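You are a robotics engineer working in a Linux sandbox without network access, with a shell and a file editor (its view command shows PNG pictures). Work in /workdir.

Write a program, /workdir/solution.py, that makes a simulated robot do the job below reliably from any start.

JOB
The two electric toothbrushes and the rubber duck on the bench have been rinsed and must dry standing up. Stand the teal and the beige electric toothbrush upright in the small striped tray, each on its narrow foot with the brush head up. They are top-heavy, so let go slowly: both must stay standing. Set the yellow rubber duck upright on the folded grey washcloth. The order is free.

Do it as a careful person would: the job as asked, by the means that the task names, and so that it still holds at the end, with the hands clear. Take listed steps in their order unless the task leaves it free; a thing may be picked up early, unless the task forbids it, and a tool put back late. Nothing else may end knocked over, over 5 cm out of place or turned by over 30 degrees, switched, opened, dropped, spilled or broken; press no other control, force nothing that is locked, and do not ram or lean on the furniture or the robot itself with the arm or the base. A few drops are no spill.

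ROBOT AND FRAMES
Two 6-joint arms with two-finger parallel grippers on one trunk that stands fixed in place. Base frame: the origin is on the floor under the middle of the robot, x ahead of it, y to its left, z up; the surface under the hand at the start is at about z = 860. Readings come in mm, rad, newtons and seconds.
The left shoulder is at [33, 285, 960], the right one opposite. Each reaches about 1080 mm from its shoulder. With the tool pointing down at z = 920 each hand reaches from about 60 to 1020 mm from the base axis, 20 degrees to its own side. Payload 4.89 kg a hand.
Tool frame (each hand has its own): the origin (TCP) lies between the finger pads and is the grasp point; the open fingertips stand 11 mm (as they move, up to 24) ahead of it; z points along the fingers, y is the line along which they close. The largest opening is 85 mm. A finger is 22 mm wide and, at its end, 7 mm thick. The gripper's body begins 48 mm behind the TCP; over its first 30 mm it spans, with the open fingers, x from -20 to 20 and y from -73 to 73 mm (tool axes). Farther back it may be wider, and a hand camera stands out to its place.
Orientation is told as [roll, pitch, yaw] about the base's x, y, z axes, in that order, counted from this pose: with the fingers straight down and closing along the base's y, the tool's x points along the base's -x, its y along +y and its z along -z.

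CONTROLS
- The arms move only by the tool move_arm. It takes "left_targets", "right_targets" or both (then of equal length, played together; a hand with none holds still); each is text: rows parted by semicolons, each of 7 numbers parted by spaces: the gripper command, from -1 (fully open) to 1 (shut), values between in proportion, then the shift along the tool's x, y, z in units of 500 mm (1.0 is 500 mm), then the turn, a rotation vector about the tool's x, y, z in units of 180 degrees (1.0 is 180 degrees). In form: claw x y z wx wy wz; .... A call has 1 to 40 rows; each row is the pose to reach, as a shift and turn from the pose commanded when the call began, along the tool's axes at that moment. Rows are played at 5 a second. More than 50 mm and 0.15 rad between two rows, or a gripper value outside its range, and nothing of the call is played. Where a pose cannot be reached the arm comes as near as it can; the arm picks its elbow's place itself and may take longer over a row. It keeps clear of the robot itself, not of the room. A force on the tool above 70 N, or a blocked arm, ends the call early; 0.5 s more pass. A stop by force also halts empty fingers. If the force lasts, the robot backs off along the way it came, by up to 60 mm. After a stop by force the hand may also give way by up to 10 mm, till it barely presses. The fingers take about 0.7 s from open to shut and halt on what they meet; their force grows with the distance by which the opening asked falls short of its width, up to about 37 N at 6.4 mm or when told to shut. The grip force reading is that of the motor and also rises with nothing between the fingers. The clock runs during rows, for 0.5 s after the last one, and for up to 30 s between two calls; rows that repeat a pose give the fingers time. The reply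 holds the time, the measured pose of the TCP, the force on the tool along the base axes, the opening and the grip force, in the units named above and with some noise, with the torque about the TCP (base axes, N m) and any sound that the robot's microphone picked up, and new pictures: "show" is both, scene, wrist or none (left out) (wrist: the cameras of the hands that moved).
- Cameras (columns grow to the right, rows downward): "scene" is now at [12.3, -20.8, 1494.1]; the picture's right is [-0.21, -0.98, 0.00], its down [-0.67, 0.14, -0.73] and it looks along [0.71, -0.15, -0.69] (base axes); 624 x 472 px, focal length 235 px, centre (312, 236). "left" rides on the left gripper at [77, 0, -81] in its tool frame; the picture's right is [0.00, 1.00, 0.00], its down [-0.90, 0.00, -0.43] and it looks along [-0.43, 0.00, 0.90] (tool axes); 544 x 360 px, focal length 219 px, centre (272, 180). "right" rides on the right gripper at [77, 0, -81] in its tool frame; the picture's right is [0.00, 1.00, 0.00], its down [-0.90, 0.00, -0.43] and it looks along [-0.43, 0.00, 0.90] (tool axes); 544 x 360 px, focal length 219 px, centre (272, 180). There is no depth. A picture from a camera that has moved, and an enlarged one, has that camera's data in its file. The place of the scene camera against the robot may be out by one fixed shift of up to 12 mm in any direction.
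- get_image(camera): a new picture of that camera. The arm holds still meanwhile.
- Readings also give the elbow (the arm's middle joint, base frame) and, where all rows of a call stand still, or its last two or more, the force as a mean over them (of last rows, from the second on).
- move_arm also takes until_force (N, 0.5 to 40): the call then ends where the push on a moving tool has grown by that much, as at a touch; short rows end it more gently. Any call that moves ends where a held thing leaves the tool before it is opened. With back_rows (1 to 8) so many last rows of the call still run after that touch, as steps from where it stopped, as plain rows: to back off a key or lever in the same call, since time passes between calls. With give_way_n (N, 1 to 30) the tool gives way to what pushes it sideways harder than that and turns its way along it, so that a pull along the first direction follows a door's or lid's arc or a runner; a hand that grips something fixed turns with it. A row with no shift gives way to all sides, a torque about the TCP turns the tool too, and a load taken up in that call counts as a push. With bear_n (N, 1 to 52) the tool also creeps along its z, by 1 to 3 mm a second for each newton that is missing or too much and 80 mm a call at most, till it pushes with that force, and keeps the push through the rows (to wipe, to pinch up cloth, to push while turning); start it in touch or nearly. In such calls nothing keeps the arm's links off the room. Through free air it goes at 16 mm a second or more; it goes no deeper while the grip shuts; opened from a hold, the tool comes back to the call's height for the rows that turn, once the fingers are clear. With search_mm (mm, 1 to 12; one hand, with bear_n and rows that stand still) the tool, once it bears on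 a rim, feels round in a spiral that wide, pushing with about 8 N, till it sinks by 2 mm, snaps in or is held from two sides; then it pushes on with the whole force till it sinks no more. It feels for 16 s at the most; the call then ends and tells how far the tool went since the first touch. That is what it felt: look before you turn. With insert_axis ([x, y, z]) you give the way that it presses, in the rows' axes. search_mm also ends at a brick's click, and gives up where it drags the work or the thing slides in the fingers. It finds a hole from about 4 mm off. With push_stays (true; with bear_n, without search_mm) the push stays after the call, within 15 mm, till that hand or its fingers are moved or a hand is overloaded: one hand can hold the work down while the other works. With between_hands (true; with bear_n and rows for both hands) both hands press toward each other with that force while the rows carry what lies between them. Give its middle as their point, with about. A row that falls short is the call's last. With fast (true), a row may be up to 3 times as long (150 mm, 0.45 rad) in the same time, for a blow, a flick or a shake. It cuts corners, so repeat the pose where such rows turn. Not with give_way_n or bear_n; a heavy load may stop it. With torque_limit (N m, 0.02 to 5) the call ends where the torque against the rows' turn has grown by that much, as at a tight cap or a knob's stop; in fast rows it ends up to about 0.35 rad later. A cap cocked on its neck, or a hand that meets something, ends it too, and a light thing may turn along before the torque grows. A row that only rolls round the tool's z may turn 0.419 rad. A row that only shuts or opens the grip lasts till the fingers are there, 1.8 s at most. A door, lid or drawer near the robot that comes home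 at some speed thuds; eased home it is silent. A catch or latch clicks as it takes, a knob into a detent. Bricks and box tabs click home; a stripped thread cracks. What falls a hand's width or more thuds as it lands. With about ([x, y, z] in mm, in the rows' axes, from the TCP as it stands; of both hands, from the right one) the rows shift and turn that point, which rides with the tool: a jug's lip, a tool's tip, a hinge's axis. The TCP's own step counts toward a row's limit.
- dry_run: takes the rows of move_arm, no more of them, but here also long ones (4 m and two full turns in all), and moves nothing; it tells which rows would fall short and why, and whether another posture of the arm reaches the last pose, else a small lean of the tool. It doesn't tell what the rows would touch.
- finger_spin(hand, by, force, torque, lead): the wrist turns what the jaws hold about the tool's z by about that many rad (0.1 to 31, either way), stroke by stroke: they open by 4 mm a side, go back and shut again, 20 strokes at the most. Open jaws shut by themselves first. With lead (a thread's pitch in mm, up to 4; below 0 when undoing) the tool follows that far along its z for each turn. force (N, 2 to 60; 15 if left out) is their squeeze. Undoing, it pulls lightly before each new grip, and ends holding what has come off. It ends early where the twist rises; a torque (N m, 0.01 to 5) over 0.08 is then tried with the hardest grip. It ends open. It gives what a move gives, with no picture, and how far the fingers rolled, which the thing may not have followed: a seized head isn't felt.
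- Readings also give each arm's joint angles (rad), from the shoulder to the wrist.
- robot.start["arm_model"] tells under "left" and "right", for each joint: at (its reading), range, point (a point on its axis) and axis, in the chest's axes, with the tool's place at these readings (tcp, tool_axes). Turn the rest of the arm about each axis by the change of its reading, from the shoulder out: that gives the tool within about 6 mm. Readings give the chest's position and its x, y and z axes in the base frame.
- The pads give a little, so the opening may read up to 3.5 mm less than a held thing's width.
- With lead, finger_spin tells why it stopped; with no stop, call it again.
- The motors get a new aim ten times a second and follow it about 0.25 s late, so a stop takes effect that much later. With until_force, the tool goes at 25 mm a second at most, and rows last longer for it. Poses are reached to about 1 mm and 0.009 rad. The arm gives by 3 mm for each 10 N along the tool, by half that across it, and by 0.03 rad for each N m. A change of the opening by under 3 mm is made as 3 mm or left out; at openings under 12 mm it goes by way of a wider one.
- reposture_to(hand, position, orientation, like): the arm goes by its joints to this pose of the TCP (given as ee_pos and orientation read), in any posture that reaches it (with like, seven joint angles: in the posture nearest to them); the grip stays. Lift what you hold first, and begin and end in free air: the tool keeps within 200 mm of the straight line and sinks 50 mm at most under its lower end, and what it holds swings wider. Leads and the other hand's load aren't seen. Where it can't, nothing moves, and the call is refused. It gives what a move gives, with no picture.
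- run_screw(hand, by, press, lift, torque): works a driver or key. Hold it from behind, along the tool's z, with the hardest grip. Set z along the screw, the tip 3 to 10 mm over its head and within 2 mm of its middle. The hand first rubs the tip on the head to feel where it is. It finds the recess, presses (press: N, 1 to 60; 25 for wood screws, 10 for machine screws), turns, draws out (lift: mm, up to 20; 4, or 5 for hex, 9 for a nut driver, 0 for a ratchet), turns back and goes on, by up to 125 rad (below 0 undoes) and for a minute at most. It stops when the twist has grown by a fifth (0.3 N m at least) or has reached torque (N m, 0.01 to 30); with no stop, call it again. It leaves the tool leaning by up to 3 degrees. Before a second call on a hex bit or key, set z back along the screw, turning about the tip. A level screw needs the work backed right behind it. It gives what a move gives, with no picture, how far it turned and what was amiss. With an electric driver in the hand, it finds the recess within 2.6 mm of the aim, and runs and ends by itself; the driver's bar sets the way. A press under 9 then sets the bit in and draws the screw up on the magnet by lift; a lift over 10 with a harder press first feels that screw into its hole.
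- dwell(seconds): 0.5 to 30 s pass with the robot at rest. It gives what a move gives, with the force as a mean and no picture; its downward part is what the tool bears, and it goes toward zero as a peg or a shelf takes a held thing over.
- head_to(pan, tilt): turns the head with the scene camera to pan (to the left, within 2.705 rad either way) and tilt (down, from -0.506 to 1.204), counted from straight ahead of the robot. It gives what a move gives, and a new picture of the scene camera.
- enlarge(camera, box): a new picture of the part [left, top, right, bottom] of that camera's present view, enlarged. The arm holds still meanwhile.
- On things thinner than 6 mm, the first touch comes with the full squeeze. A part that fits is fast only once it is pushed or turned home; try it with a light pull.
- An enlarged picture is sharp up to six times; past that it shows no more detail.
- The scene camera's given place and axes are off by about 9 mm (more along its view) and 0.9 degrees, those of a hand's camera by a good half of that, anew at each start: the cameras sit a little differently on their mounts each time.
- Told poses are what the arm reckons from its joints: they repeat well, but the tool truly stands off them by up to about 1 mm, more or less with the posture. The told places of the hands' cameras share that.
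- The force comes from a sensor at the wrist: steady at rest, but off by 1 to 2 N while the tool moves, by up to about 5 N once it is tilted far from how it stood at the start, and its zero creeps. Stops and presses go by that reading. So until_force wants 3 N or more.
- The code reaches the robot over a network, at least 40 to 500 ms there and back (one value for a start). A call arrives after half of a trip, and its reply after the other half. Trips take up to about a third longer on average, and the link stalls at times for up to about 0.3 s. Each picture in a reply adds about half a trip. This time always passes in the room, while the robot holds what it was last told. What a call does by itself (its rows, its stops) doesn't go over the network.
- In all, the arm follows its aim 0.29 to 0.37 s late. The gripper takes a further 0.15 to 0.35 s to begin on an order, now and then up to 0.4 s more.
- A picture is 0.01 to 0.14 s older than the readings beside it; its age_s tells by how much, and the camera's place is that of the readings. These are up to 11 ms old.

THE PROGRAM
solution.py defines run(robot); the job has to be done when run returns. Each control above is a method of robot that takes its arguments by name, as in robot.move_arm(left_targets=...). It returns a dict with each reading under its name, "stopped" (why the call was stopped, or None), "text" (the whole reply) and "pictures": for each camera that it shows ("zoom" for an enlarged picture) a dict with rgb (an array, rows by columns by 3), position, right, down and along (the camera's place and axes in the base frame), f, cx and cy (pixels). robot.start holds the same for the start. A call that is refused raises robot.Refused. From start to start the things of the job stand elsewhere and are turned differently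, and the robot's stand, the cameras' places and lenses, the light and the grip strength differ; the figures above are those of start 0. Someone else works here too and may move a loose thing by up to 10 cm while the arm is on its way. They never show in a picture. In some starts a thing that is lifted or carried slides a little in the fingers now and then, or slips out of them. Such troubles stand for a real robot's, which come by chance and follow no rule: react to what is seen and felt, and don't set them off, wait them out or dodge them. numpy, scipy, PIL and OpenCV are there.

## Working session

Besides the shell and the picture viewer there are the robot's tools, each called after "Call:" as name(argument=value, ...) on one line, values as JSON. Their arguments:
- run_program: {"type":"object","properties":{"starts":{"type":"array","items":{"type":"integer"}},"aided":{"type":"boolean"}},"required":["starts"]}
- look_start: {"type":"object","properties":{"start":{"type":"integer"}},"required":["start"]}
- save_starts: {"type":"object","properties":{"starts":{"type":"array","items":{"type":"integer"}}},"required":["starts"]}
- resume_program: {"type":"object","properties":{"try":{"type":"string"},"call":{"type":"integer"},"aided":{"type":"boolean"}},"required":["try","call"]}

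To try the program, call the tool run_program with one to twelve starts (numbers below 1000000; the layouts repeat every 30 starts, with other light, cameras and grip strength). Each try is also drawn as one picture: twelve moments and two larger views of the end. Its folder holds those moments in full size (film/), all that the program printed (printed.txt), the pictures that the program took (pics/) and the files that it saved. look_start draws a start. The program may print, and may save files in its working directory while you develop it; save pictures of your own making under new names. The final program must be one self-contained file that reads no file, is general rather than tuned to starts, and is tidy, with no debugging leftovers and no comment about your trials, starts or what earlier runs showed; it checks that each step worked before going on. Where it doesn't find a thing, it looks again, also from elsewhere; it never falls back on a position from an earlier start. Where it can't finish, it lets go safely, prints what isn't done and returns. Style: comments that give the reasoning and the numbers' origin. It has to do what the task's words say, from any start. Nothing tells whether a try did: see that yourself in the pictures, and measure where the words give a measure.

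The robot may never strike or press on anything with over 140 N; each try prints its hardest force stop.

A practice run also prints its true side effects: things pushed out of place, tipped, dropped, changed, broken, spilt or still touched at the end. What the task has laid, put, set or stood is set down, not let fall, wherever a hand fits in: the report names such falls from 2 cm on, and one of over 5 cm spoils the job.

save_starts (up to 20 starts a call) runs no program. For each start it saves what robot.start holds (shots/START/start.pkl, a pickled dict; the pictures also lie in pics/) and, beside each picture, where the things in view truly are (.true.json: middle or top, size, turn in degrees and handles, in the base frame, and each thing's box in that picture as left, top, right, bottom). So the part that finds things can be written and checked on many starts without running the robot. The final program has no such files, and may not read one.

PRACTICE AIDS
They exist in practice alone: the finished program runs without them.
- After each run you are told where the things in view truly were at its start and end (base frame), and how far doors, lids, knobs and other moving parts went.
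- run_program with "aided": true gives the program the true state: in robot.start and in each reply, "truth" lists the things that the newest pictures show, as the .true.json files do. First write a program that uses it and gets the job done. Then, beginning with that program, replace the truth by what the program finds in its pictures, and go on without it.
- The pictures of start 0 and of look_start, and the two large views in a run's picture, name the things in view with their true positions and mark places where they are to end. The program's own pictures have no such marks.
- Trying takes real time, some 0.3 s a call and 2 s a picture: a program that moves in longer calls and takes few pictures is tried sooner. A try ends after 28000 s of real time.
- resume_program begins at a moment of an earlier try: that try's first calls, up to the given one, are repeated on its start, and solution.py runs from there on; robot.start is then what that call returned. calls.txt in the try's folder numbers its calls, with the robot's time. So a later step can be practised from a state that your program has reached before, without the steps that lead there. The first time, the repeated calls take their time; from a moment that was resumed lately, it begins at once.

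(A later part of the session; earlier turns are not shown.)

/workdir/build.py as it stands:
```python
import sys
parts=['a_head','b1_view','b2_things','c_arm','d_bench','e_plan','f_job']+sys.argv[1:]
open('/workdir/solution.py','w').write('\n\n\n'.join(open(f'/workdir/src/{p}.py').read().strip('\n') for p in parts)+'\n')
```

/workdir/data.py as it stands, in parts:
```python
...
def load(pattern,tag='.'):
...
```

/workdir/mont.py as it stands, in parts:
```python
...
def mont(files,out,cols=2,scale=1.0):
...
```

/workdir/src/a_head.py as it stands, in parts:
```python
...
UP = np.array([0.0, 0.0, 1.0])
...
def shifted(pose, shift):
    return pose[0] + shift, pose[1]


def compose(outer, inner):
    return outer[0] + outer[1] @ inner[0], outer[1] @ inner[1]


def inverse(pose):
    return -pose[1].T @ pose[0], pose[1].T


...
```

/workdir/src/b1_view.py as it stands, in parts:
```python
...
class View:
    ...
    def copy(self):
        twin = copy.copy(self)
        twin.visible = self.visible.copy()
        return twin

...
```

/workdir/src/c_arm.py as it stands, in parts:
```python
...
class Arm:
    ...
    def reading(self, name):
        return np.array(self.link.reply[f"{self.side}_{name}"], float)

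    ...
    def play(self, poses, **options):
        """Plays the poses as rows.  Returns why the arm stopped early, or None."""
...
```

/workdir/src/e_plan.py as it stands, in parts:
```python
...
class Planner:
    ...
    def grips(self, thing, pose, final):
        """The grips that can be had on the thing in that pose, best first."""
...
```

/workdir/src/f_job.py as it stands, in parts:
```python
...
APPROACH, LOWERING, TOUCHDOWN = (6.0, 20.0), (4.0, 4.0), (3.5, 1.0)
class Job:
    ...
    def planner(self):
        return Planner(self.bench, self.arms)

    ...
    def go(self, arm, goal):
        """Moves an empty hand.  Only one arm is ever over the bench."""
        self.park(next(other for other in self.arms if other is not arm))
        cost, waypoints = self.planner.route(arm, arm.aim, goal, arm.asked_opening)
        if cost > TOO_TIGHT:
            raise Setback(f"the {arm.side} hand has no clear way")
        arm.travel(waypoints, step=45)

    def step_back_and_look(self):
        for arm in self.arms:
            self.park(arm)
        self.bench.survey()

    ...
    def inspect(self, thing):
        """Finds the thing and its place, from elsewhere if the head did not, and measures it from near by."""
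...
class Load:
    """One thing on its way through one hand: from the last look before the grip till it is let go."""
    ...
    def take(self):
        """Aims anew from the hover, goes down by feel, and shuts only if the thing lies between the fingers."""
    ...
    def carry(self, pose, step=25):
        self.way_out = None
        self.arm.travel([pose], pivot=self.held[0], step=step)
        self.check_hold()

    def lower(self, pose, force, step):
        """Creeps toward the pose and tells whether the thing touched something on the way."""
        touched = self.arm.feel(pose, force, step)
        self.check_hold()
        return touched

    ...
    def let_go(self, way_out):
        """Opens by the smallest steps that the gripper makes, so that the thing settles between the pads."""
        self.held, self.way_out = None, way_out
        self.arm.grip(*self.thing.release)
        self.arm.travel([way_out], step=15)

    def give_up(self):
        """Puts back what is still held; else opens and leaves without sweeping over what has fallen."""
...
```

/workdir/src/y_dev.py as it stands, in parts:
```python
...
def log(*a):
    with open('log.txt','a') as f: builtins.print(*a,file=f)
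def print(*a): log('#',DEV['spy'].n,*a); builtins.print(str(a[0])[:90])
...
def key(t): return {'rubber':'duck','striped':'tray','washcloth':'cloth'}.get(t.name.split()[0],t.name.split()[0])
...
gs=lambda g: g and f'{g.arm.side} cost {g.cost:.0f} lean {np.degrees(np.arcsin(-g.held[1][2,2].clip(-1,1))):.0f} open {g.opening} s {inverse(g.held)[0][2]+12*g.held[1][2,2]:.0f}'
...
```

Call:
run_program(starts=[61,64,68,72,80,85], aided=true)

```text
start 61: the program ran to its end; ended at 345 s after 204 calls; force stops 0; side effects: none; picture: runs/020_start61/film.png
truly, at the start (base frame, mm): electric toothbrush middle [754.0, -30.0, 877.0], turned 90.0 degrees; trinket tray top [618.0, 140.0, 864.0], turned -72.0 degrees; electric toothbrush middle [711.0, 285.0, 877.0], turned 90.0 degrees; rubber duck middle [551.0, -27.0, 898.0], turned 152.0 degrees; folded washcloth middle [588.0, -289.0, 870.0], turned -108.0 degrees; gel brush middle [805.0, -138.0, 865.0], turned 96.0 degrees; striped tray middle [618.0, 140.0, 875.0], turned -72.0 degrees; press-on nail stand middle [805.0, -300.0, 872.0], turned 90.0 degrees; toothbrush head middle [866.0, -30.0, 880.0], turned 90.0 degrees; gel polish pot middle [895.0, -180.0, 869.0], turned 90.0 degrees; press-on nail stand middle [885.0, -300.0, 872.0], turned 90.0 degrees; rechargeable battery middle [805.0, 130.0, 867.0], turned 110.0 degrees; makeup brush middle [795.0, 291.0, 866.0], turned 88.0 degrees; toothbrush head middle [822.0, 285.0, 880.0], turned 90.0 degrees; nails drawer middle [642.0, -50.0, 667.0], slid to 0.0 (shut 0.0, open 285.0)
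truly, at the end (base frame, mm): electric toothbrush middle [608.0, 102.0, 939.0], turned 121.0 degrees; trinket tray top [617.0, 140.0, 864.0], turned -73.0 degrees; electric toothbrush middle [626.0, 179.0, 939.0], turned -85.0 degrees; rubber duck middle [585.0, -287.0, 919.0], turned 153.0 degrees; folded washcloth middle [588.0, -289.0, 870.0], turned -108.0 degrees
truly, parts that move: nails drawer slides from 0 (shut) to 285 (open) mm: 0 at the start, 0 to 0 on the way, 0 at the end; dental drawer slides from 0 (shut) to 285 (open) mm: 0 at the start, 0 to 0 on the way, 0 at the end; nail lamp key slides from 0 (shut) to 2 (open) mm: -0 at the start, -0 to -0 on the way, -0 at the end; toothbrush power key slides from 0 (shut) to 2 (open) mm: -0 at the start, -0 to -0 on the way, -0 at the end; sunday lid turns from 0 (shut) to 120 (open) degrees: -0 at the start, -0 to -0 on the way, -0 at the end; saturday lid turns from 0 (shut) to 120 (open) degrees: -0 at the start, -0 to -0 on the way, -0 at the end; friday lid turns from 0 (shut) to 120 (open) degrees: -0 at the start, -0 to -0 on the way, -0 at the end; thursday lid turns from 0 (shut) to 120 (open) degrees: -0 at the start, -0 to -0 on the way, -0 at the end
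Setback: staged drop duck.
Setback: stopped in row 9 (right hand): the held thing left the tool.
Setback: staged drop beige.
Setback: staged drop teal.

start 64: the program ran to its end; ended at 326 s after 200 calls; force stops 0; side effects: none; picture: runs/020_start64/film.png
truly, at the start (base frame, mm): electric toothbrush middle [754.0, -80.0, 877.0], turned 90.0 degrees; trinket tray top [608.0, 20.0, 864.0], turned -85.0 degrees; electric toothbrush middle [711.0, 235.0, 877.0], turned 90.0 degrees; rubber duck middle [573.0, -128.0, 898.0], turned -20.0 degrees; folded washcloth middle [664.0, -416.0, 870.0], turned -106.0 degrees; striped tray middle [608.0, 20.0, 875.0], turned -85.0 degrees; makeup brush middle [795.0, 241.0, 866.0], turned 88.0 degrees; toothbrush head middle [822.0, 235.0, 880.0], turned 90.0 degrees; gel brush middle [805.0, -188.0, 865.0], turned 96.0 degrees; press-on nail stand middle [805.0, -350.0, 872.0], turned 90.0 degrees; rechargeable battery middle [805.0, 80.0, 867.0], turned 110.0 degrees; makeup brush middle [845.0, 241.0, 866.0], turned 93.0 degrees; rechargeable battery middle [850.0, 80.0, 867.0], turned 100.0 degrees; fizzy tablet middle [845.0, 370.0, 863.0], turned 90.0 degrees; gel polish pot middle [895.0, -230.0, 869.0], turned 90.0 degrees; press-on nail stand middle [885.0, -350.0, 872.0], turned 90.0 degrees
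truly, at the end (base frame, mm): electric toothbrush middle [591.0, -14.0, 939.0], turned 130.0 degrees; trinket tray top [608.0, 20.0, 864.0], turned -85.0 degrees; electric toothbrush middle [625.0, 55.0, 939.0], turned -96.0 degrees; rubber duck middle [662.0, -415.0, 919.0], turned -16.0 degrees; folded washcloth middle [664.0, -416.0, 870.0], turned -106.0 degrees
truly, parts that move: nails drawer slides from 0 (shut) to 285 (open) mm: 0 at the start, 0 to 0 on the way, 0 at the end; uv start key slides from 0 (shut) to 2 (open) mm: -0 at the start, -0 to -0 on the way, -0 at the end; nail lamp key slides from 0 (shut) to 2 (open) mm: -0 at the start, -0 to -0 on the way, -0 at the end; toothbrush power key slides from 0 (shut) to 2 (open) mm: 0.2 at the start, -0 to 0.2 on the way, -0 at the end; dental drawer slides from 0 (shut) to 285 (open) mm: 0 at the start, 0 to 0 on the way, 0 at the end; sunday lid turns from 0 (shut) to 120 (open) degrees: -0 at the start, -0 to -0 on the way, -0 at the end; saturday lid turns from 0 (shut) to 120 (open) degrees: -0 at the start, -0 to -0 on the way, -0 at the end; friday lid turns from 0 (shut) to 120 (open) degrees: -0 at the start, -0 to -0 on the way, -0 at the end
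Setback: staged drop duck.
Setback: stopped in row 3 (right hand): the held thing left the tool.
Setback: staged drop beige.
Setback: stopped in row 1 (left hand): the held thing left the tool.
Setback: staged drop teal.

start 68: the program ran to its end; ended at 224 s after 144 calls; force stops 0; side effects: none; picture: runs/020_start68/film.png
truly, at the start (base frame, mm): electric toothbrush middle [804.0, 20.0, 877.0], turned 90.0 degrees; trinket tray top [622.0, 182.0, 864.0], turned -159.0 degrees; electric toothbrush middle [761.0, 335.0, 877.0], turned 90.0 degrees; rubber duck middle [632.0, 9.0, 898.0], turned -53.0 degrees; folded washcloth middle [614.0, -138.0, 870.0], turned -37.0 degrees; makeup brush middle [845.0, 341.0, 866.0], turned 88.0 degrees; sunday lid middle [849.0, 597.0, 888.0], turned to -0.0 degrees (shut 0.0, open 120.0); toothbrush head middle [872.0, 335.0, 880.0], turned 90.0 degrees; striped tray middle [622.0, 182.0, 875.0], turned -159.0 degrees; fizzy tablet middle [895.0, 470.0, 863.0], turned 90.0 degrees; saturday lid middle [849.0, 635.0, 888.0], turned to -0.0 degrees (shut 0.0, open 120.0); fizzy tablet middle [895.0, 510.0, 863.0], turned 90.0 degrees; makeup brush middle [895.0, 341.0, 866.0], turned 93.0 degrees; friday lid middle [849.0, 672.0, 888.0], turned to -0.0 degrees (shut 0.0, open 120.0); fizzy tablet middle [935.0, 470.0, 863.0], turned 90.0 degrees; fizzy tablet middle [935.0, 510.0, 863.0], turned 90.0 degrees
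truly, at the end (base frame, mm): electric toothbrush middle [597.0, 153.0, 939.0], turned 62.0 degrees; trinket tray top [622.0, 183.0, 864.0], turned -159.0 degrees; electric toothbrush middle [649.0, 221.0, 939.0], turned 51.0 degrees; rubber duck middle [611.0, -138.0, 919.0], turned -52.0 degrees; folded washcloth middle [614.0, -138.0, 870.0], turned -37.0 degrees
truly, parts that move: sunday lid turns from 0 (shut) to 120 (open) degrees: -0 at the start, -0 to -0 on the way, -0 at the end; saturday lid turns from 0 (shut) to 120 (open) degrees: -0 at the start, -0 to -0 on the way, -0 at the end; friday lid turns from 0 (shut) to 120 (open) degrees: -0 at the start, -0 to -0 on the way, -0 at the end; nails drawer slides from 0 (shut) to 285 (open) mm: 0 at the start, 0 to 0 on the way, 0 at the end; nail lamp key slides from 0 (shut) to 2 (open) mm: -0 at the start, -0 to -0 on the way, -0 at the end; toothbrush power key slides from 0 (shut) to 2 (open) mm: -0 at the start, -0 to -0 on the way, -0 at the end; thursday lid turns from 0 (shut) to 120 (open) degrees: -0 at the start, -0 to -0 on the way, -0 at the end; wednesday lid turns from 0 (shut) to 120 (open) degrees: -0 at the start, -0 to -0 on the way, -0 at the end
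Setback: staged drop duck.
Setback: staged drop beige.
Setback: staged drop teal.

start 72: the program ran to its end; ended at 236 s after 141 calls; force stops 0; side effects: none; picture: runs/020_start72/film.png
truly, at the start (base frame, mm): electric toothbrush middle [704.0, 20.0, 877.0], turned 90.0 degrees; trinket tray top [610.0, 183.0, 864.0], turned -56.0 degrees; electric toothbrush middle [661.0, 335.0, 877.0], turned 90.0 degrees; rubber duck middle [616.0, -95.0, 898.0], turned -17.0 degrees; folded washcloth middle [571.0, -287.0, 870.0], turned -172.0 degrees; toothbrush head middle [772.0, 335.0, 880.0], turned 90.0 degrees; makeup brush middle [745.0, 341.0, 866.0], turned 88.0 degrees; striped tray middle [610.0, 183.0, 875.0], turned -56.0 degrees; makeup brush middle [795.0, 341.0, 866.0], turned 93.0 degrees; rechargeable battery middle [755.0, 180.0, 867.0], turned 110.0 degrees; rechargeable battery middle [800.0, 180.0, 867.0], turned 100.0 degrees; fizzy tablet middle [795.0, 470.0, 863.0], turned 90.0 degrees; press-on nail stand middle [755.0, -250.0, 872.0], turned 90.0 degrees; dosing cup middle [875.0, 370.0, 888.0], turned 90.0 degrees; rechargeable battery middle [845.0, 180.0, 867.0], turned 90.0 degrees; fizzy tablet middle [795.0, 510.0, 863.0], turned 90.0 degrees
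truly, at the end (base frame, mm): electric toothbrush middle [610.0, 138.0, 939.0], turned 50.0 degrees; trinket tray top [610.0, 183.0, 864.0], turned -56.0 degrees; electric toothbrush middle [607.0, 222.0, 939.0], turned 19.0 degrees; rubber duck middle [569.0, -283.0, 919.0], turned 17.0 degrees; folded washcloth middle [571.0, -287.0, 870.0], turned -172.0 degrees; toothbrush head middle [607.0, 222.0, 1050.0], turned 19.0 degrees
truly, parts that move: nails drawer slides from 0 (shut) to 285 (open) mm: 0 at the start, 0 to 0 on the way, 0 at the end; dental drawer slides from 0 (shut) to 285 (open) mm: 0 at the start, 0 to 0 on the way, 0 at the end; toothbrush power key slides from 0 (shut) to 2 (open) mm: 0.2 at the start, -0 to 0.2 on the way, -0 at the end; sunday lid turns from 0 (shut) to 120 (open) degrees: -0 at the start, -0 to -0 on the way, -0 at the end; saturday lid turns from 0 (shut) to 120 (open) degrees: -0 at the start, -0 to -0 on the way, -0 at the end; friday lid turns from 0 (shut) to 120 (open) degrees: -0 at the start, -0 to -0 on the way, -0 at the end; thursday lid turns from 0 (shut) to 120 (open) degrees: -0 at the start, -0 to -0 on the way, -0 at the end; wednesday lid turns from 0 (shut) to 120 (open) degrees: -0 at the start, -0 to -0 on the way, -0 at the end
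Setback: stopped in row 3 (right hand): the held thing left the tool.
Setback: staged drop duck.
Setback: staged drop beige.
Setback: staged drop teal.

start 80: the program ran to its end; ended at 247 s after 148 calls; force stops 0; side effects: bench brush was pushed out of place; picture: runs/020_start80/film.png
truly, at the start (base frame, mm): electric toothbrush middle [754.0, -80.0, 877.0], turned 90.0 degrees; trinket tray top [579.0, 29.0, 864.0], turned -144.0 degrees; electric toothbrush middle [711.0, 235.0, 877.0], turned 90.0 degrees; rubber duck middle [557.0, -220.0, 898.0], turned -32.0 degrees; folded washcloth middle [573.0, -501.0, 870.0], turned 82.0 degrees; striped tray middle [579.0, 29.0, 875.0], turned -144.0 degrees; press-on nail stand middle [805.0, -350.0, 872.0], turned 90.0 degrees; toothbrush middle [805.0, -550.0, 868.0], turned 92.0 degrees; comb middle [860.0, -550.0, 862.0], turned 92.0 degrees; press-on nail stand middle [885.0, -350.0, 872.0], turned 90.0 degrees; makeup brush middle [795.0, 241.0, 866.0], turned 88.0 degrees; rechargeable battery middle [805.0, 80.0, 867.0], turned 110.0 degrees; toothbrush head middle [822.0, 235.0, 880.0], turned 90.0 degrees; gel brush middle [805.0, -188.0, 865.0], turned 96.0 degrees; emery board middle [910.0, -550.0, 862.0], turned 92.0 degrees; makeup brush middle [845.0, 241.0, 866.0], turned 93.0 degrees
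truly, at the end (base frame, mm): electric toothbrush middle [568.0, -19.0, 939.0], turned 147.0 degrees; trinket tray top [579.0, 29.0, 864.0], turned -144.0 degrees; electric toothbrush middle [595.0, 65.0, 939.0], turned -27.0 degrees; rubber duck middle [575.0, -501.0, 919.0], turned -32.0 degrees; folded washcloth middle [573.0, -501.0, 870.0], turned 82.0 degrees
truly, parts that move: nails drawer slides from 0 (shut) to 285 (open) mm: 0 at the start, 0 to 0 on the way, 0 at the end; dental drawer slides from 0 (shut) to 285 (open) mm: 0 at the start, 0 to 0 on the way, 0 at the end; uv start key slides from 0 (shut) to 2 (open) mm: -0 at the start, -0 to -0 on the way, -0 at the end; nail lamp key slides from 0 (shut) to 2 (open) mm: -0 at the start, -0 to -0 on the way, -0 at the end; sunday lid turns from 0 (shut) to 120 (open) degrees: -0 at the start, -0 to -0 on the way, -0 at the end; saturday lid turns from 0 (shut) to 120 (open) degrees: -0 at the start, -0 to -0 on the way, -0 at the end; friday lid turns from 0 (shut) to 120 (open) degrees: -0 at the start, -0 to -0 on the way, -0 at the end; thursday lid turns from 0 (shut) to 120 (open) degrees: -0 at the start, -0 to -0 on the way, -0 at the end
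Setback: staged drop duck.
Setback: staged drop beige.
Setback: staged drop teal.

start 85: the program ran to its end; ended at 208 s after 125 calls; force stops 0; side effects: none; picture: runs/020_start85/film.png
truly, at the start (base frame, mm): electric toothbrush middle [804.0, 20.0, 877.0], turned 90.0 degrees; trinket tray top [613.0, 199.0, 864.0], turned 113.0 degrees; electric toothbrush middle [761.0, 335.0, 877.0], turned 90.0 degrees; rubber duck middle [741.0, -109.0, 898.0], turned -149.0 degrees; folded washcloth middle [591.0, -165.0, 870.0], turned 179.0 degrees; striped tray middle [613.0, 199.0, 875.0], turned 113.0 degrees; makeup brush middle [845.0, 341.0, 866.0], turned 88.0 degrees; toothbrush head middle [872.0, 335.0, 880.0], turned 90.0 degrees; rechargeable battery middle [855.0, 180.0, 867.0], turned 110.0 degrees; makeup brush middle [895.0, 341.0, 866.0], turned 93.0 degrees; rechargeable battery middle [900.0, 180.0, 867.0], turned 100.0 degrees; fizzy tablet middle [895.0, 470.0, 863.0], turned 90.0 degrees; press-on nail stand middle [855.0, -250.0, 872.0], turned 90.0 degrees; gel brush middle [855.0, -88.0, 865.0], turned 96.0 degrees; rechargeable battery middle [945.0, 180.0, 867.0], turned 90.0 degrees; dosing cup middle [975.0, 370.0, 888.0], turned 90.0 degrees
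truly, at the end (base frame, mm): electric toothbrush middle [625.0, 176.0, 939.0], turned 30.0 degrees; trinket tray top [613.0, 199.0, 864.0], turned 113.0 degrees; electric toothbrush middle [622.0, 247.0, 939.0], turned 52.0 degrees; rubber duck middle [594.0, -167.0, 919.0], turned -150.0 degrees; folded washcloth middle [591.0, -165.0, 870.0], turned 179.0 degrees; toothbrush head middle [622.0, 247.0, 1050.0], turned 52.0 degrees
truly, parts that move: nail lamp key slides from 0 (shut) to 2 (open) mm: -0 at the start, -0 to -0 on the way, -0 at the end; nails drawer slides from 0 (shut) to 285 (open) mm: 0 at the start, 0 to 0 on the way, 0 at the end; toothbrush power key slides from 0 (shut) to 2 (open) mm: 0.1 at the start, 0.1 to 0.1 on the way, 0.1 at the end; sunday lid turns from 0 (shut) to 120 (open) degrees: -0 at the start, -0 to -0 on the way, -0 at the end; saturday lid turns from 0 (shut) to 120 (open) degrees: -0 at the start, -0 to -0 on the way, -0 at the end; friday lid turns from 0 (shut) to 120 (open) degrees: -0 at the start, -0 to -0 on the way, -0 at the end; thursday lid turns from 0 (shut) to 120 (open) degrees: -0 at the start, -0 to -0 on the way, -0 at the end; wednesday lid turns from 0 (shut) to 120 (open) degrees: -0 at the start, -0 to -0 on the way, -0 at the end
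Setback: staged drop duck.
Setback: staged drop beige.
Setback: staged drop teal.
```

```bash
cd /workdir && cut -c1-150 runs/020_start80/log.txt | grep -v -e survey -e look_down
```

```text
start duck [-0 0 -0] 2 | beige [ 4 -1 -0] 2.7 | teal [ 3 -1 -0] 1.7 | tray [-0 -1 0] 0 | cloth [ 0 -1 0] -1 ['left', 'right']
8 J.gauge 0.1s duck [ 0 -1 -0] 0 z 879
15 L.take 0.1s right cost 12 lean 90 open 85.0 s 25 opening 67.5
17 J.still_there 0.0s cloth [1 0 0] -1 True
DROP duck (2, 0.38322370537202466) (array([ 606., -467.,  919.]), -32.0, 0)
# 21 Setback: staged drop duck.
31 T.triangulate 1.1s duck [-1 -1 2] -4 z 902 tilt 2
31 J.gauge 1.3s duck [-1 -1 2] -4 z 902
38 L.take 0.1s right cost 12 lean 89 open 85.0 s 25 opening 68.0
40 J.still_there 0.0s cloth [ 1 -2 0] -1 True
42 J.still_there 0.0s cloth [ 2 -1 0] -1 True
45 L.let_go 0.0s [ 573.9 -502.1  882.5] heading -37
47 J.confirm 0.1s duck [-1 -1 1] -5
54 J.gauge 0.1s beige [-0 -0 -0] 0.1 z 876
54 P.relay 0.5s 32 right cost 15 lean -0 open 60 s 72 [-40.   0.   0.] 0
61 L.take 0.1s right cost 15 lean -0 open 60 s 72 opening 27.2
   # 65 heard: click
66 L.let_go 0.0s [639.2 -80.3 876.4] heading 0
73 J.gauge 0.1s beige [ 0 0 -0] 0.1 z 876
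80 L.take 0.1s right cost 25 lean 30 open 60 s 72 opening 27.2
82 J.still_there 1.4s tray [0 0 0] -1 True
DROP beige (2, 0.7984054303653845) (array([561.,  -7., 960.]), array([-0.2,  0.2,  1. ]), 15, True)
# 86 Setback: staged drop beige.
102 T.triangulate 0.0s teal [ 0 -1 1] 1.4 z 878 tilt 87
102 J.gauge 0.2s teal [ 0 -1 -0] 0.4 z 876
109 L.take 0.1s left cost 14 lean 40 open 60 s 72 opening 27.2
111 J.still_there 0.1s tray [-0 0 0] -1 True
DROP teal (2, 0.5213581226609606) (array([630., 107., 961.]), array([0.2, 0.2, 1. ]), 15, True)
   # 115 heard: thud
# 115 Setback: staged drop teal.
125 T.triangulate 0.0s teal [ 0 -1 2] 0.8 z 876 tilt 90
125 J.gauge 0.2s teal [ 0 -1 2] 2.3 z 876
132 L.take 0.1s left cost 14 lean 40 open 60 s 72 opening 27.2
134 J.still_there 1.3s tray [ 0 -0 0] -0 True
136 J.still_there 0.1s tray [-0 0 0] -0 True
137 L.measure 0.1s teal [-3 2 1] 3.2 -> teal [-0 1 -1] 1.4
   # 140 STOP stopped in row 13 (left hand): the force on the tool changed by as much as was asked; the 
142 L.let_go 0.0s [595.1  65.3 863.6] heading -40
144 J.confirm 0.1s teal [ 0 1 -0] 1.1
END t 246.4 {'beige': (array([568., -19., 939.]), 0), 'teal': (array([595.,  65., 939.]), 0), 'tray': (array([579.,  29., 875.]), 0), 'duck': (array([
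```

View /workdir/runs/020_start80/film.png

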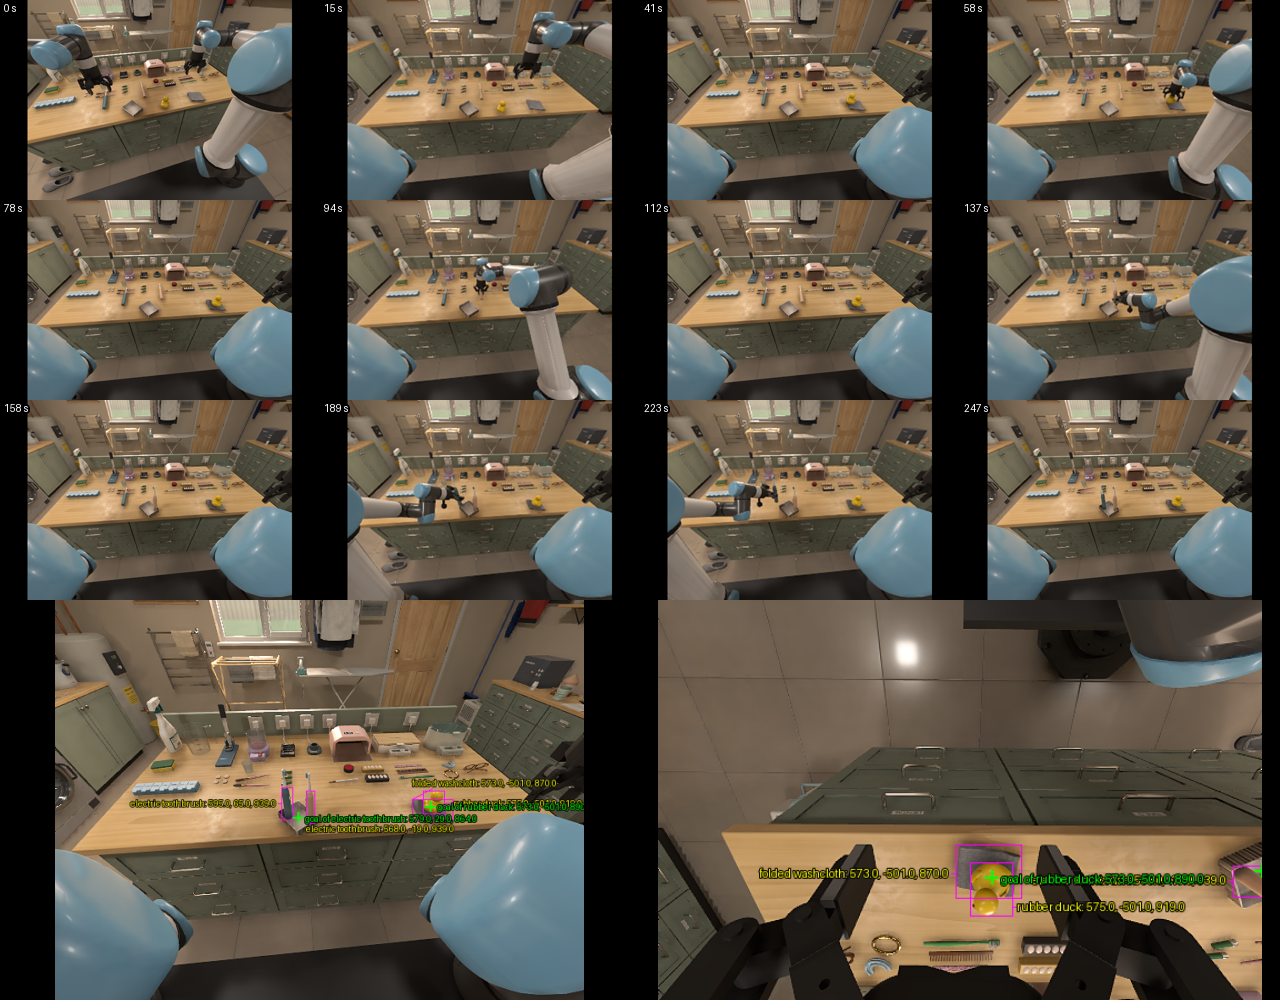

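```bash
cd /workdir && grep -c "heard: click" runs/*/log.txt | grep -v ":0"; grep -l "P.relay" runs/01[3-9]*/log.txt runs/02*/log.txt | wc -l; sed -n 60,68p runs/020_start80/calls.txt | cut -c1-200; cat > t_ba.py <<'E'
from t_find import *
E=[e for e in load('runs/'+sys.argv[1]) if 'scene_views' in e['tag'] and e['name']=='zoom']
print([e['n'] for e in E])
names={}
for e in load('runs/'+sys.argv[1]):
    for t in e['truth'] or []:
        if 'brush' in t['name'] and 'electric' not in t['name'] or 'key' in t['name']: names.setdefault(t['name'],{}).setdefault(tuple(t.get('centre') or t['top']),e['n'])
for k,v in names.items(): print(k,v)
mont([e['cam']['rgb'][:,:,::-1].copy() for e in (E[0],E[-2],E[-4],E[-6])],'v/a.png',2,1.4)
E
python3 t_ba.py 020_start80
```

```text
runs/008_start0/log.txt:1
runs/009_start38/log.txt:1
runs/009_start42/log.txt:2
runs/009_start45/log.txt:2
runs/010_start11/log.txt:1
runs/010_start38/log.txt:1
runs/010_start4/log.txt:4
runs/011_start12/log.txt:1
runs/011_start14/log.txt:1
runs/011_start15/log.txt:1
runs/012_start20/log.txt:1
runs/012_start22/log.txt:2
runs/015_start68/log.txt:1
runs/015_start69/log.txt:1
runs/015_start74/log.txt:1
runs/015_start77/log.txt:1
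runs/016_start62/log.txt:1
runs/016_start64/log.txt:1
runs/016_start65/log.txt:1
runs/016_start68/log.txt:3
runs/016_start70/log.txt:1
runs/017_start12/log.txt:1
runs/020_start61/log.txt:1
runs/020_start64/log.txt:1
runs/020_start80/log.txt:1
28
60 93.9 s move_arm
61 95.5 s move_arm
62 96.7 s move_arm
63 98.9 s move_arm
64 101.9 s move_arm
65 105.0 s move_arm
66 107.0 s move_arm
67 110.8 s move_arm
68 112.1 s head_to
[4, 5, 24, 25, 50, 51, 69, 70, 89, 90, 95, 96, 118, 119, 147, 148]
gel brush {(805.0, -188.0, 865.0): 7}
toothbrush {(805.0, -550.0, 868.0): 7}
toothbrush head {(866.0, -80.0, 880.0): 10, (822.0, 235.0, 880.0): 56, (826.0, -81.0, 880.0): 72, (598.0, -67.0, 1095.0): 82, (544.0, 17.0, 1067.0): 85, (569.0, -19.0, 1050.0): 92, (630.0, 123.0, 1095.0): 111, (654.0, 124.0, 1069.0): 114, (827.0, 210.0, 873.0): 121, (638.0, 117.0, 1093.0): 134, (603.0, 58.0, 1093.0): 136, (594.0, 64.0, 1050.0): 144}
nail lamp key {(1075.0, -300.0, 977.0): 53}
makeup brush {(795.0, 241.0, 866.0): 82, (845.0, 241.0, 866.0): 85, (807.0, 242.0, 865.0): 121, (864.0, 243.0, 866.0): 121}
toothbrush power key {(577.0, -6.0, 969.0): 111, (758.0, 165.0, 873.0): 122, (628.0, 106.0, 1011.0): 134, (592.0, 47.0, 1011.0): 136, (587.0, 51.0, 969.0): 144}
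```

View /workdir/v/a.png

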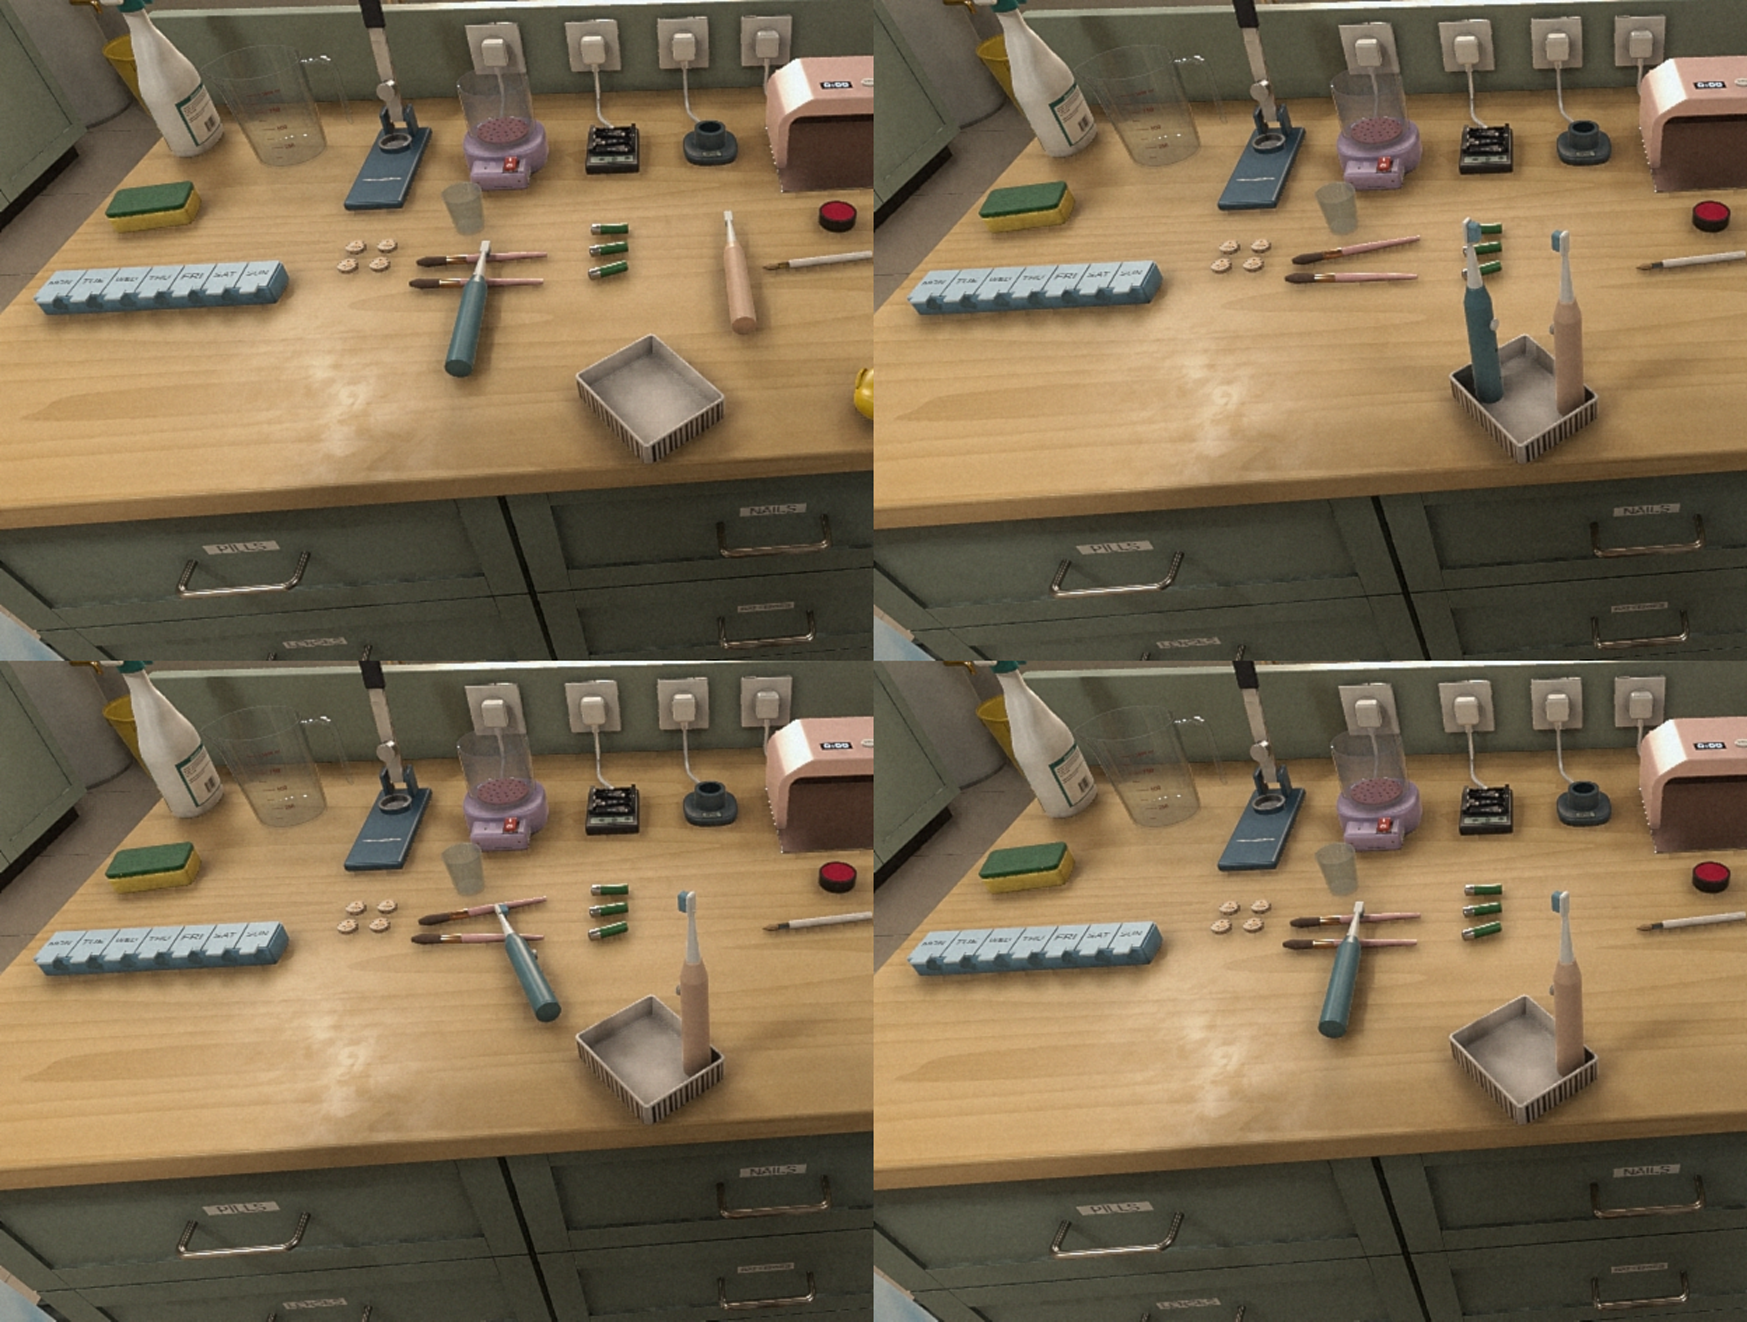

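```bash
cd /workdir; for f in runs/01[5-7]*/log.txt runs/020*/log.txt; do grep -H -B1 -A1 "heard: click" $f | cut -c6-140; done; grep -h heard runs/*/log.txt | sed 's/.*heard/heard/' | sort | uniq -c
```

```text
015_start68/log.txt-   # 37 STOP stopped in row 3 (left hand): the held thing left the tool; the commanded pose is now the 
015_start68/log.txt:   # 37 heard: click, click
015_start68/log.txt-# 39 Setback: stopped in row 3 (left hand): the held thing left the tool.
015_start69/log.txt-   # 43 STOP stopped in row 14 (left hand): the force on the tool changed by as much as was asked; the 
015_start69/log.txt:   # 43 heard: click
015_start69/log.txt-45 L.let_go 0.0s [632.4  59.2 879.4] heading -0
015_start74/log.txt-37 L.take 0.1s left cost 16 lean 0 open 60 s 72 opening 27.4
015_start74/log.txt:   # 41 heard: click
015_start74/log.txt-42 L.let_go 0.0s [638.6  60.3 876.1] heading -1
015_start77/log.txt-   # 37 STOP stopped in row 3 (right hand): the held thing left the tool; the commanded pose is now the
015_start77/log.txt:   # 37 heard: click, click
015_start77/log.txt-# 39 Setback: stopped in row 3 (right hand): the held thing left the tool.
016_start62/log.txt-   # 71 STOP stopped in row 3 (left hand): the held thing left the tool; the commanded pose is now the 
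016_start62/log.txt:   # 71 heard: click, click, click
016_start62/log.txt-# 73 Setback: stopped in row 3 (left hand): the held thing left the tool.
016_start64/log.txt-   # 56 STOP stopped in row 3 (right hand): the held thing left the tool; the commanded pose is now the
016_start64/log.txt:   # 56 heard: click
016_start64/log.txt-# 58 Setback: stopped in row 3 (right hand): the held thing left the tool.
016_start65/log.txt-37 L.take 0.1s right cost 16 lean -0 open 60 s 72 opening 27.3
016_start65/log.txt:   # 41 heard: click
016_start65/log.txt-42 L.let_go 0.0s [620.6 -49.  875.9] heading -0
016_start68/log.txt-   # 37 STOP stopped in row 3 (left hand): the held thing left the tool; the commanded pose is now the 
016_start68/log.txt:   # 37 heard: click
016_start68/log.txt-# 39 Setback: stopped in row 3 (left hand): the held thing left the tool.

016_start68/log.txt-   # 54 STOP stopped in row 4 (left hand): the held thing left the tool; the commanded pose is now the 
016_start68/log.txt:   # 54 heard: click
016_start68/log.txt-# 56 Setback: stopped in row 4 (left hand): the held thing left the tool.

016_start68/log.txt-   # 70 STOP stopped in row 3 (left hand): the held thing left the tool; the commanded pose is now the 
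016_start68/log.txt:   # 70 heard: click, click
016_start68/log.txt-# 72 Setback: stopped in row 3 (left hand): the held thing left the tool.
016_start70/log.txt-37 L.take 0.1s left cost 16 lean -0 open 60 s 72 opening 27.2
016_start70/log.txt:   # 41 heard: click
016_start70/log.txt-42 L.let_go 0.0s [617.9  20.  875.4] heading 0
017_start12/log.txt-   # 121 STOP stopped in row 14 (left hand): the held thing left the tool; the commanded pose is now the
017_start12/log.txt:   # 121 heard: click
017_start12/log.txt-# 123 Setback: stopped in row 14 (left hand): the held thing left the tool.
020_start61/log.txt-   # 84 STOP stopped in row 9 (right hand): the held thing left the tool; the commanded pose is now the
020_start61/log.txt:   # 84 heard: click, thud, click, click
020_start61/log.txt-# 86 Setback: stopped in row 9 (right hand): the held thing left the tool.
020_start64/log.txt-   # 61 STOP stopped in row 3 (right hand): the held thing left the tool; the commanded pose is now the
020_start64/log.txt:   # 61 heard: click, click
020_start64/log.txt-# 63 Setback: stopped in row 3 (right hand): the held thing left the tool.
020_start80/log.txt-61 L.take 0.1s right cost 15 lean -0 open 60 s 72 opening 27.2
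020_start80/log.txt:   # 65 heard: click
020_start80/log.txt-66 L.let_go 0.0s [639.2 -80.3 876.4] heading 0
     18 heard: click
     10 heard: click, click
      2 heard: click, click, click
      1 heard: click, thud
      1 heard: click, thud, click
      1 heard: click, thud, click, click
     10 heard: thud
      7 heard: thud, click
      6 heard: thud, click, click
      1 heard: thud, click, click, click
      1 heard: thud, click, thud
      2 heard: thud, click, thud, click
      3 heard: thud, thud
      1 heard: thud, thud, thud, thud
```

```bash
cd /workdir && cat > src/z_weigh.py <<'E'
def prelude(job,spy):
    job.step_back_and_look()
    for thing in job.bench.brushes:
      for thr in (0.5,0.9,1.5,2.5):
        try:
            job.inspect(thing)
            grip=job.planner.grips(thing,thing.pose,False)[0]; arm=grip.arm; arm.asked_opening=grip.opening
            job.go(arm, shifted(compose(thing.pose, inverse(grip.held)), grip.hover))
            load=Load(job.bench,thing,grip)
            try:
                load.take()
                tool=compose(shifted(load.origin,[-12,0,0]),inverse(load.held))
                load.carry(shifted(tool,40*UP)); load.lower(shifted(tool,8*UP),*LOWERING)
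                F=[]
                for gap in np.arange(8,-4,-0.7):
                    arm.play([shifted(tool,gap*UP)]*4); F.append(arm.reading('wrist_force')[2])
                    if F[-1]>F[0]+thr: break
                if thr==0.5: log(job.link.reply['text'])
                log('WEIGH',key(thing),gs(grip),thr,'gap %.1f'%gap,'%.2f'%F[0],' '.join('%.2f'%(f-F[0]) for f in F))
                load.let_go(shifted(arm.aim,80*UP)); thing.pose=shifted(load.origin,[-12,0,0])
            except Setback as s:
                log('SB',s); load.give_up(); job.step_back_and_look()
        except Setback as s: log('SB',s); job.step_back_and_look()
    job.run=lambda:None
E
python3 build.py y_dev z_weigh
```

```text
(no output)
```

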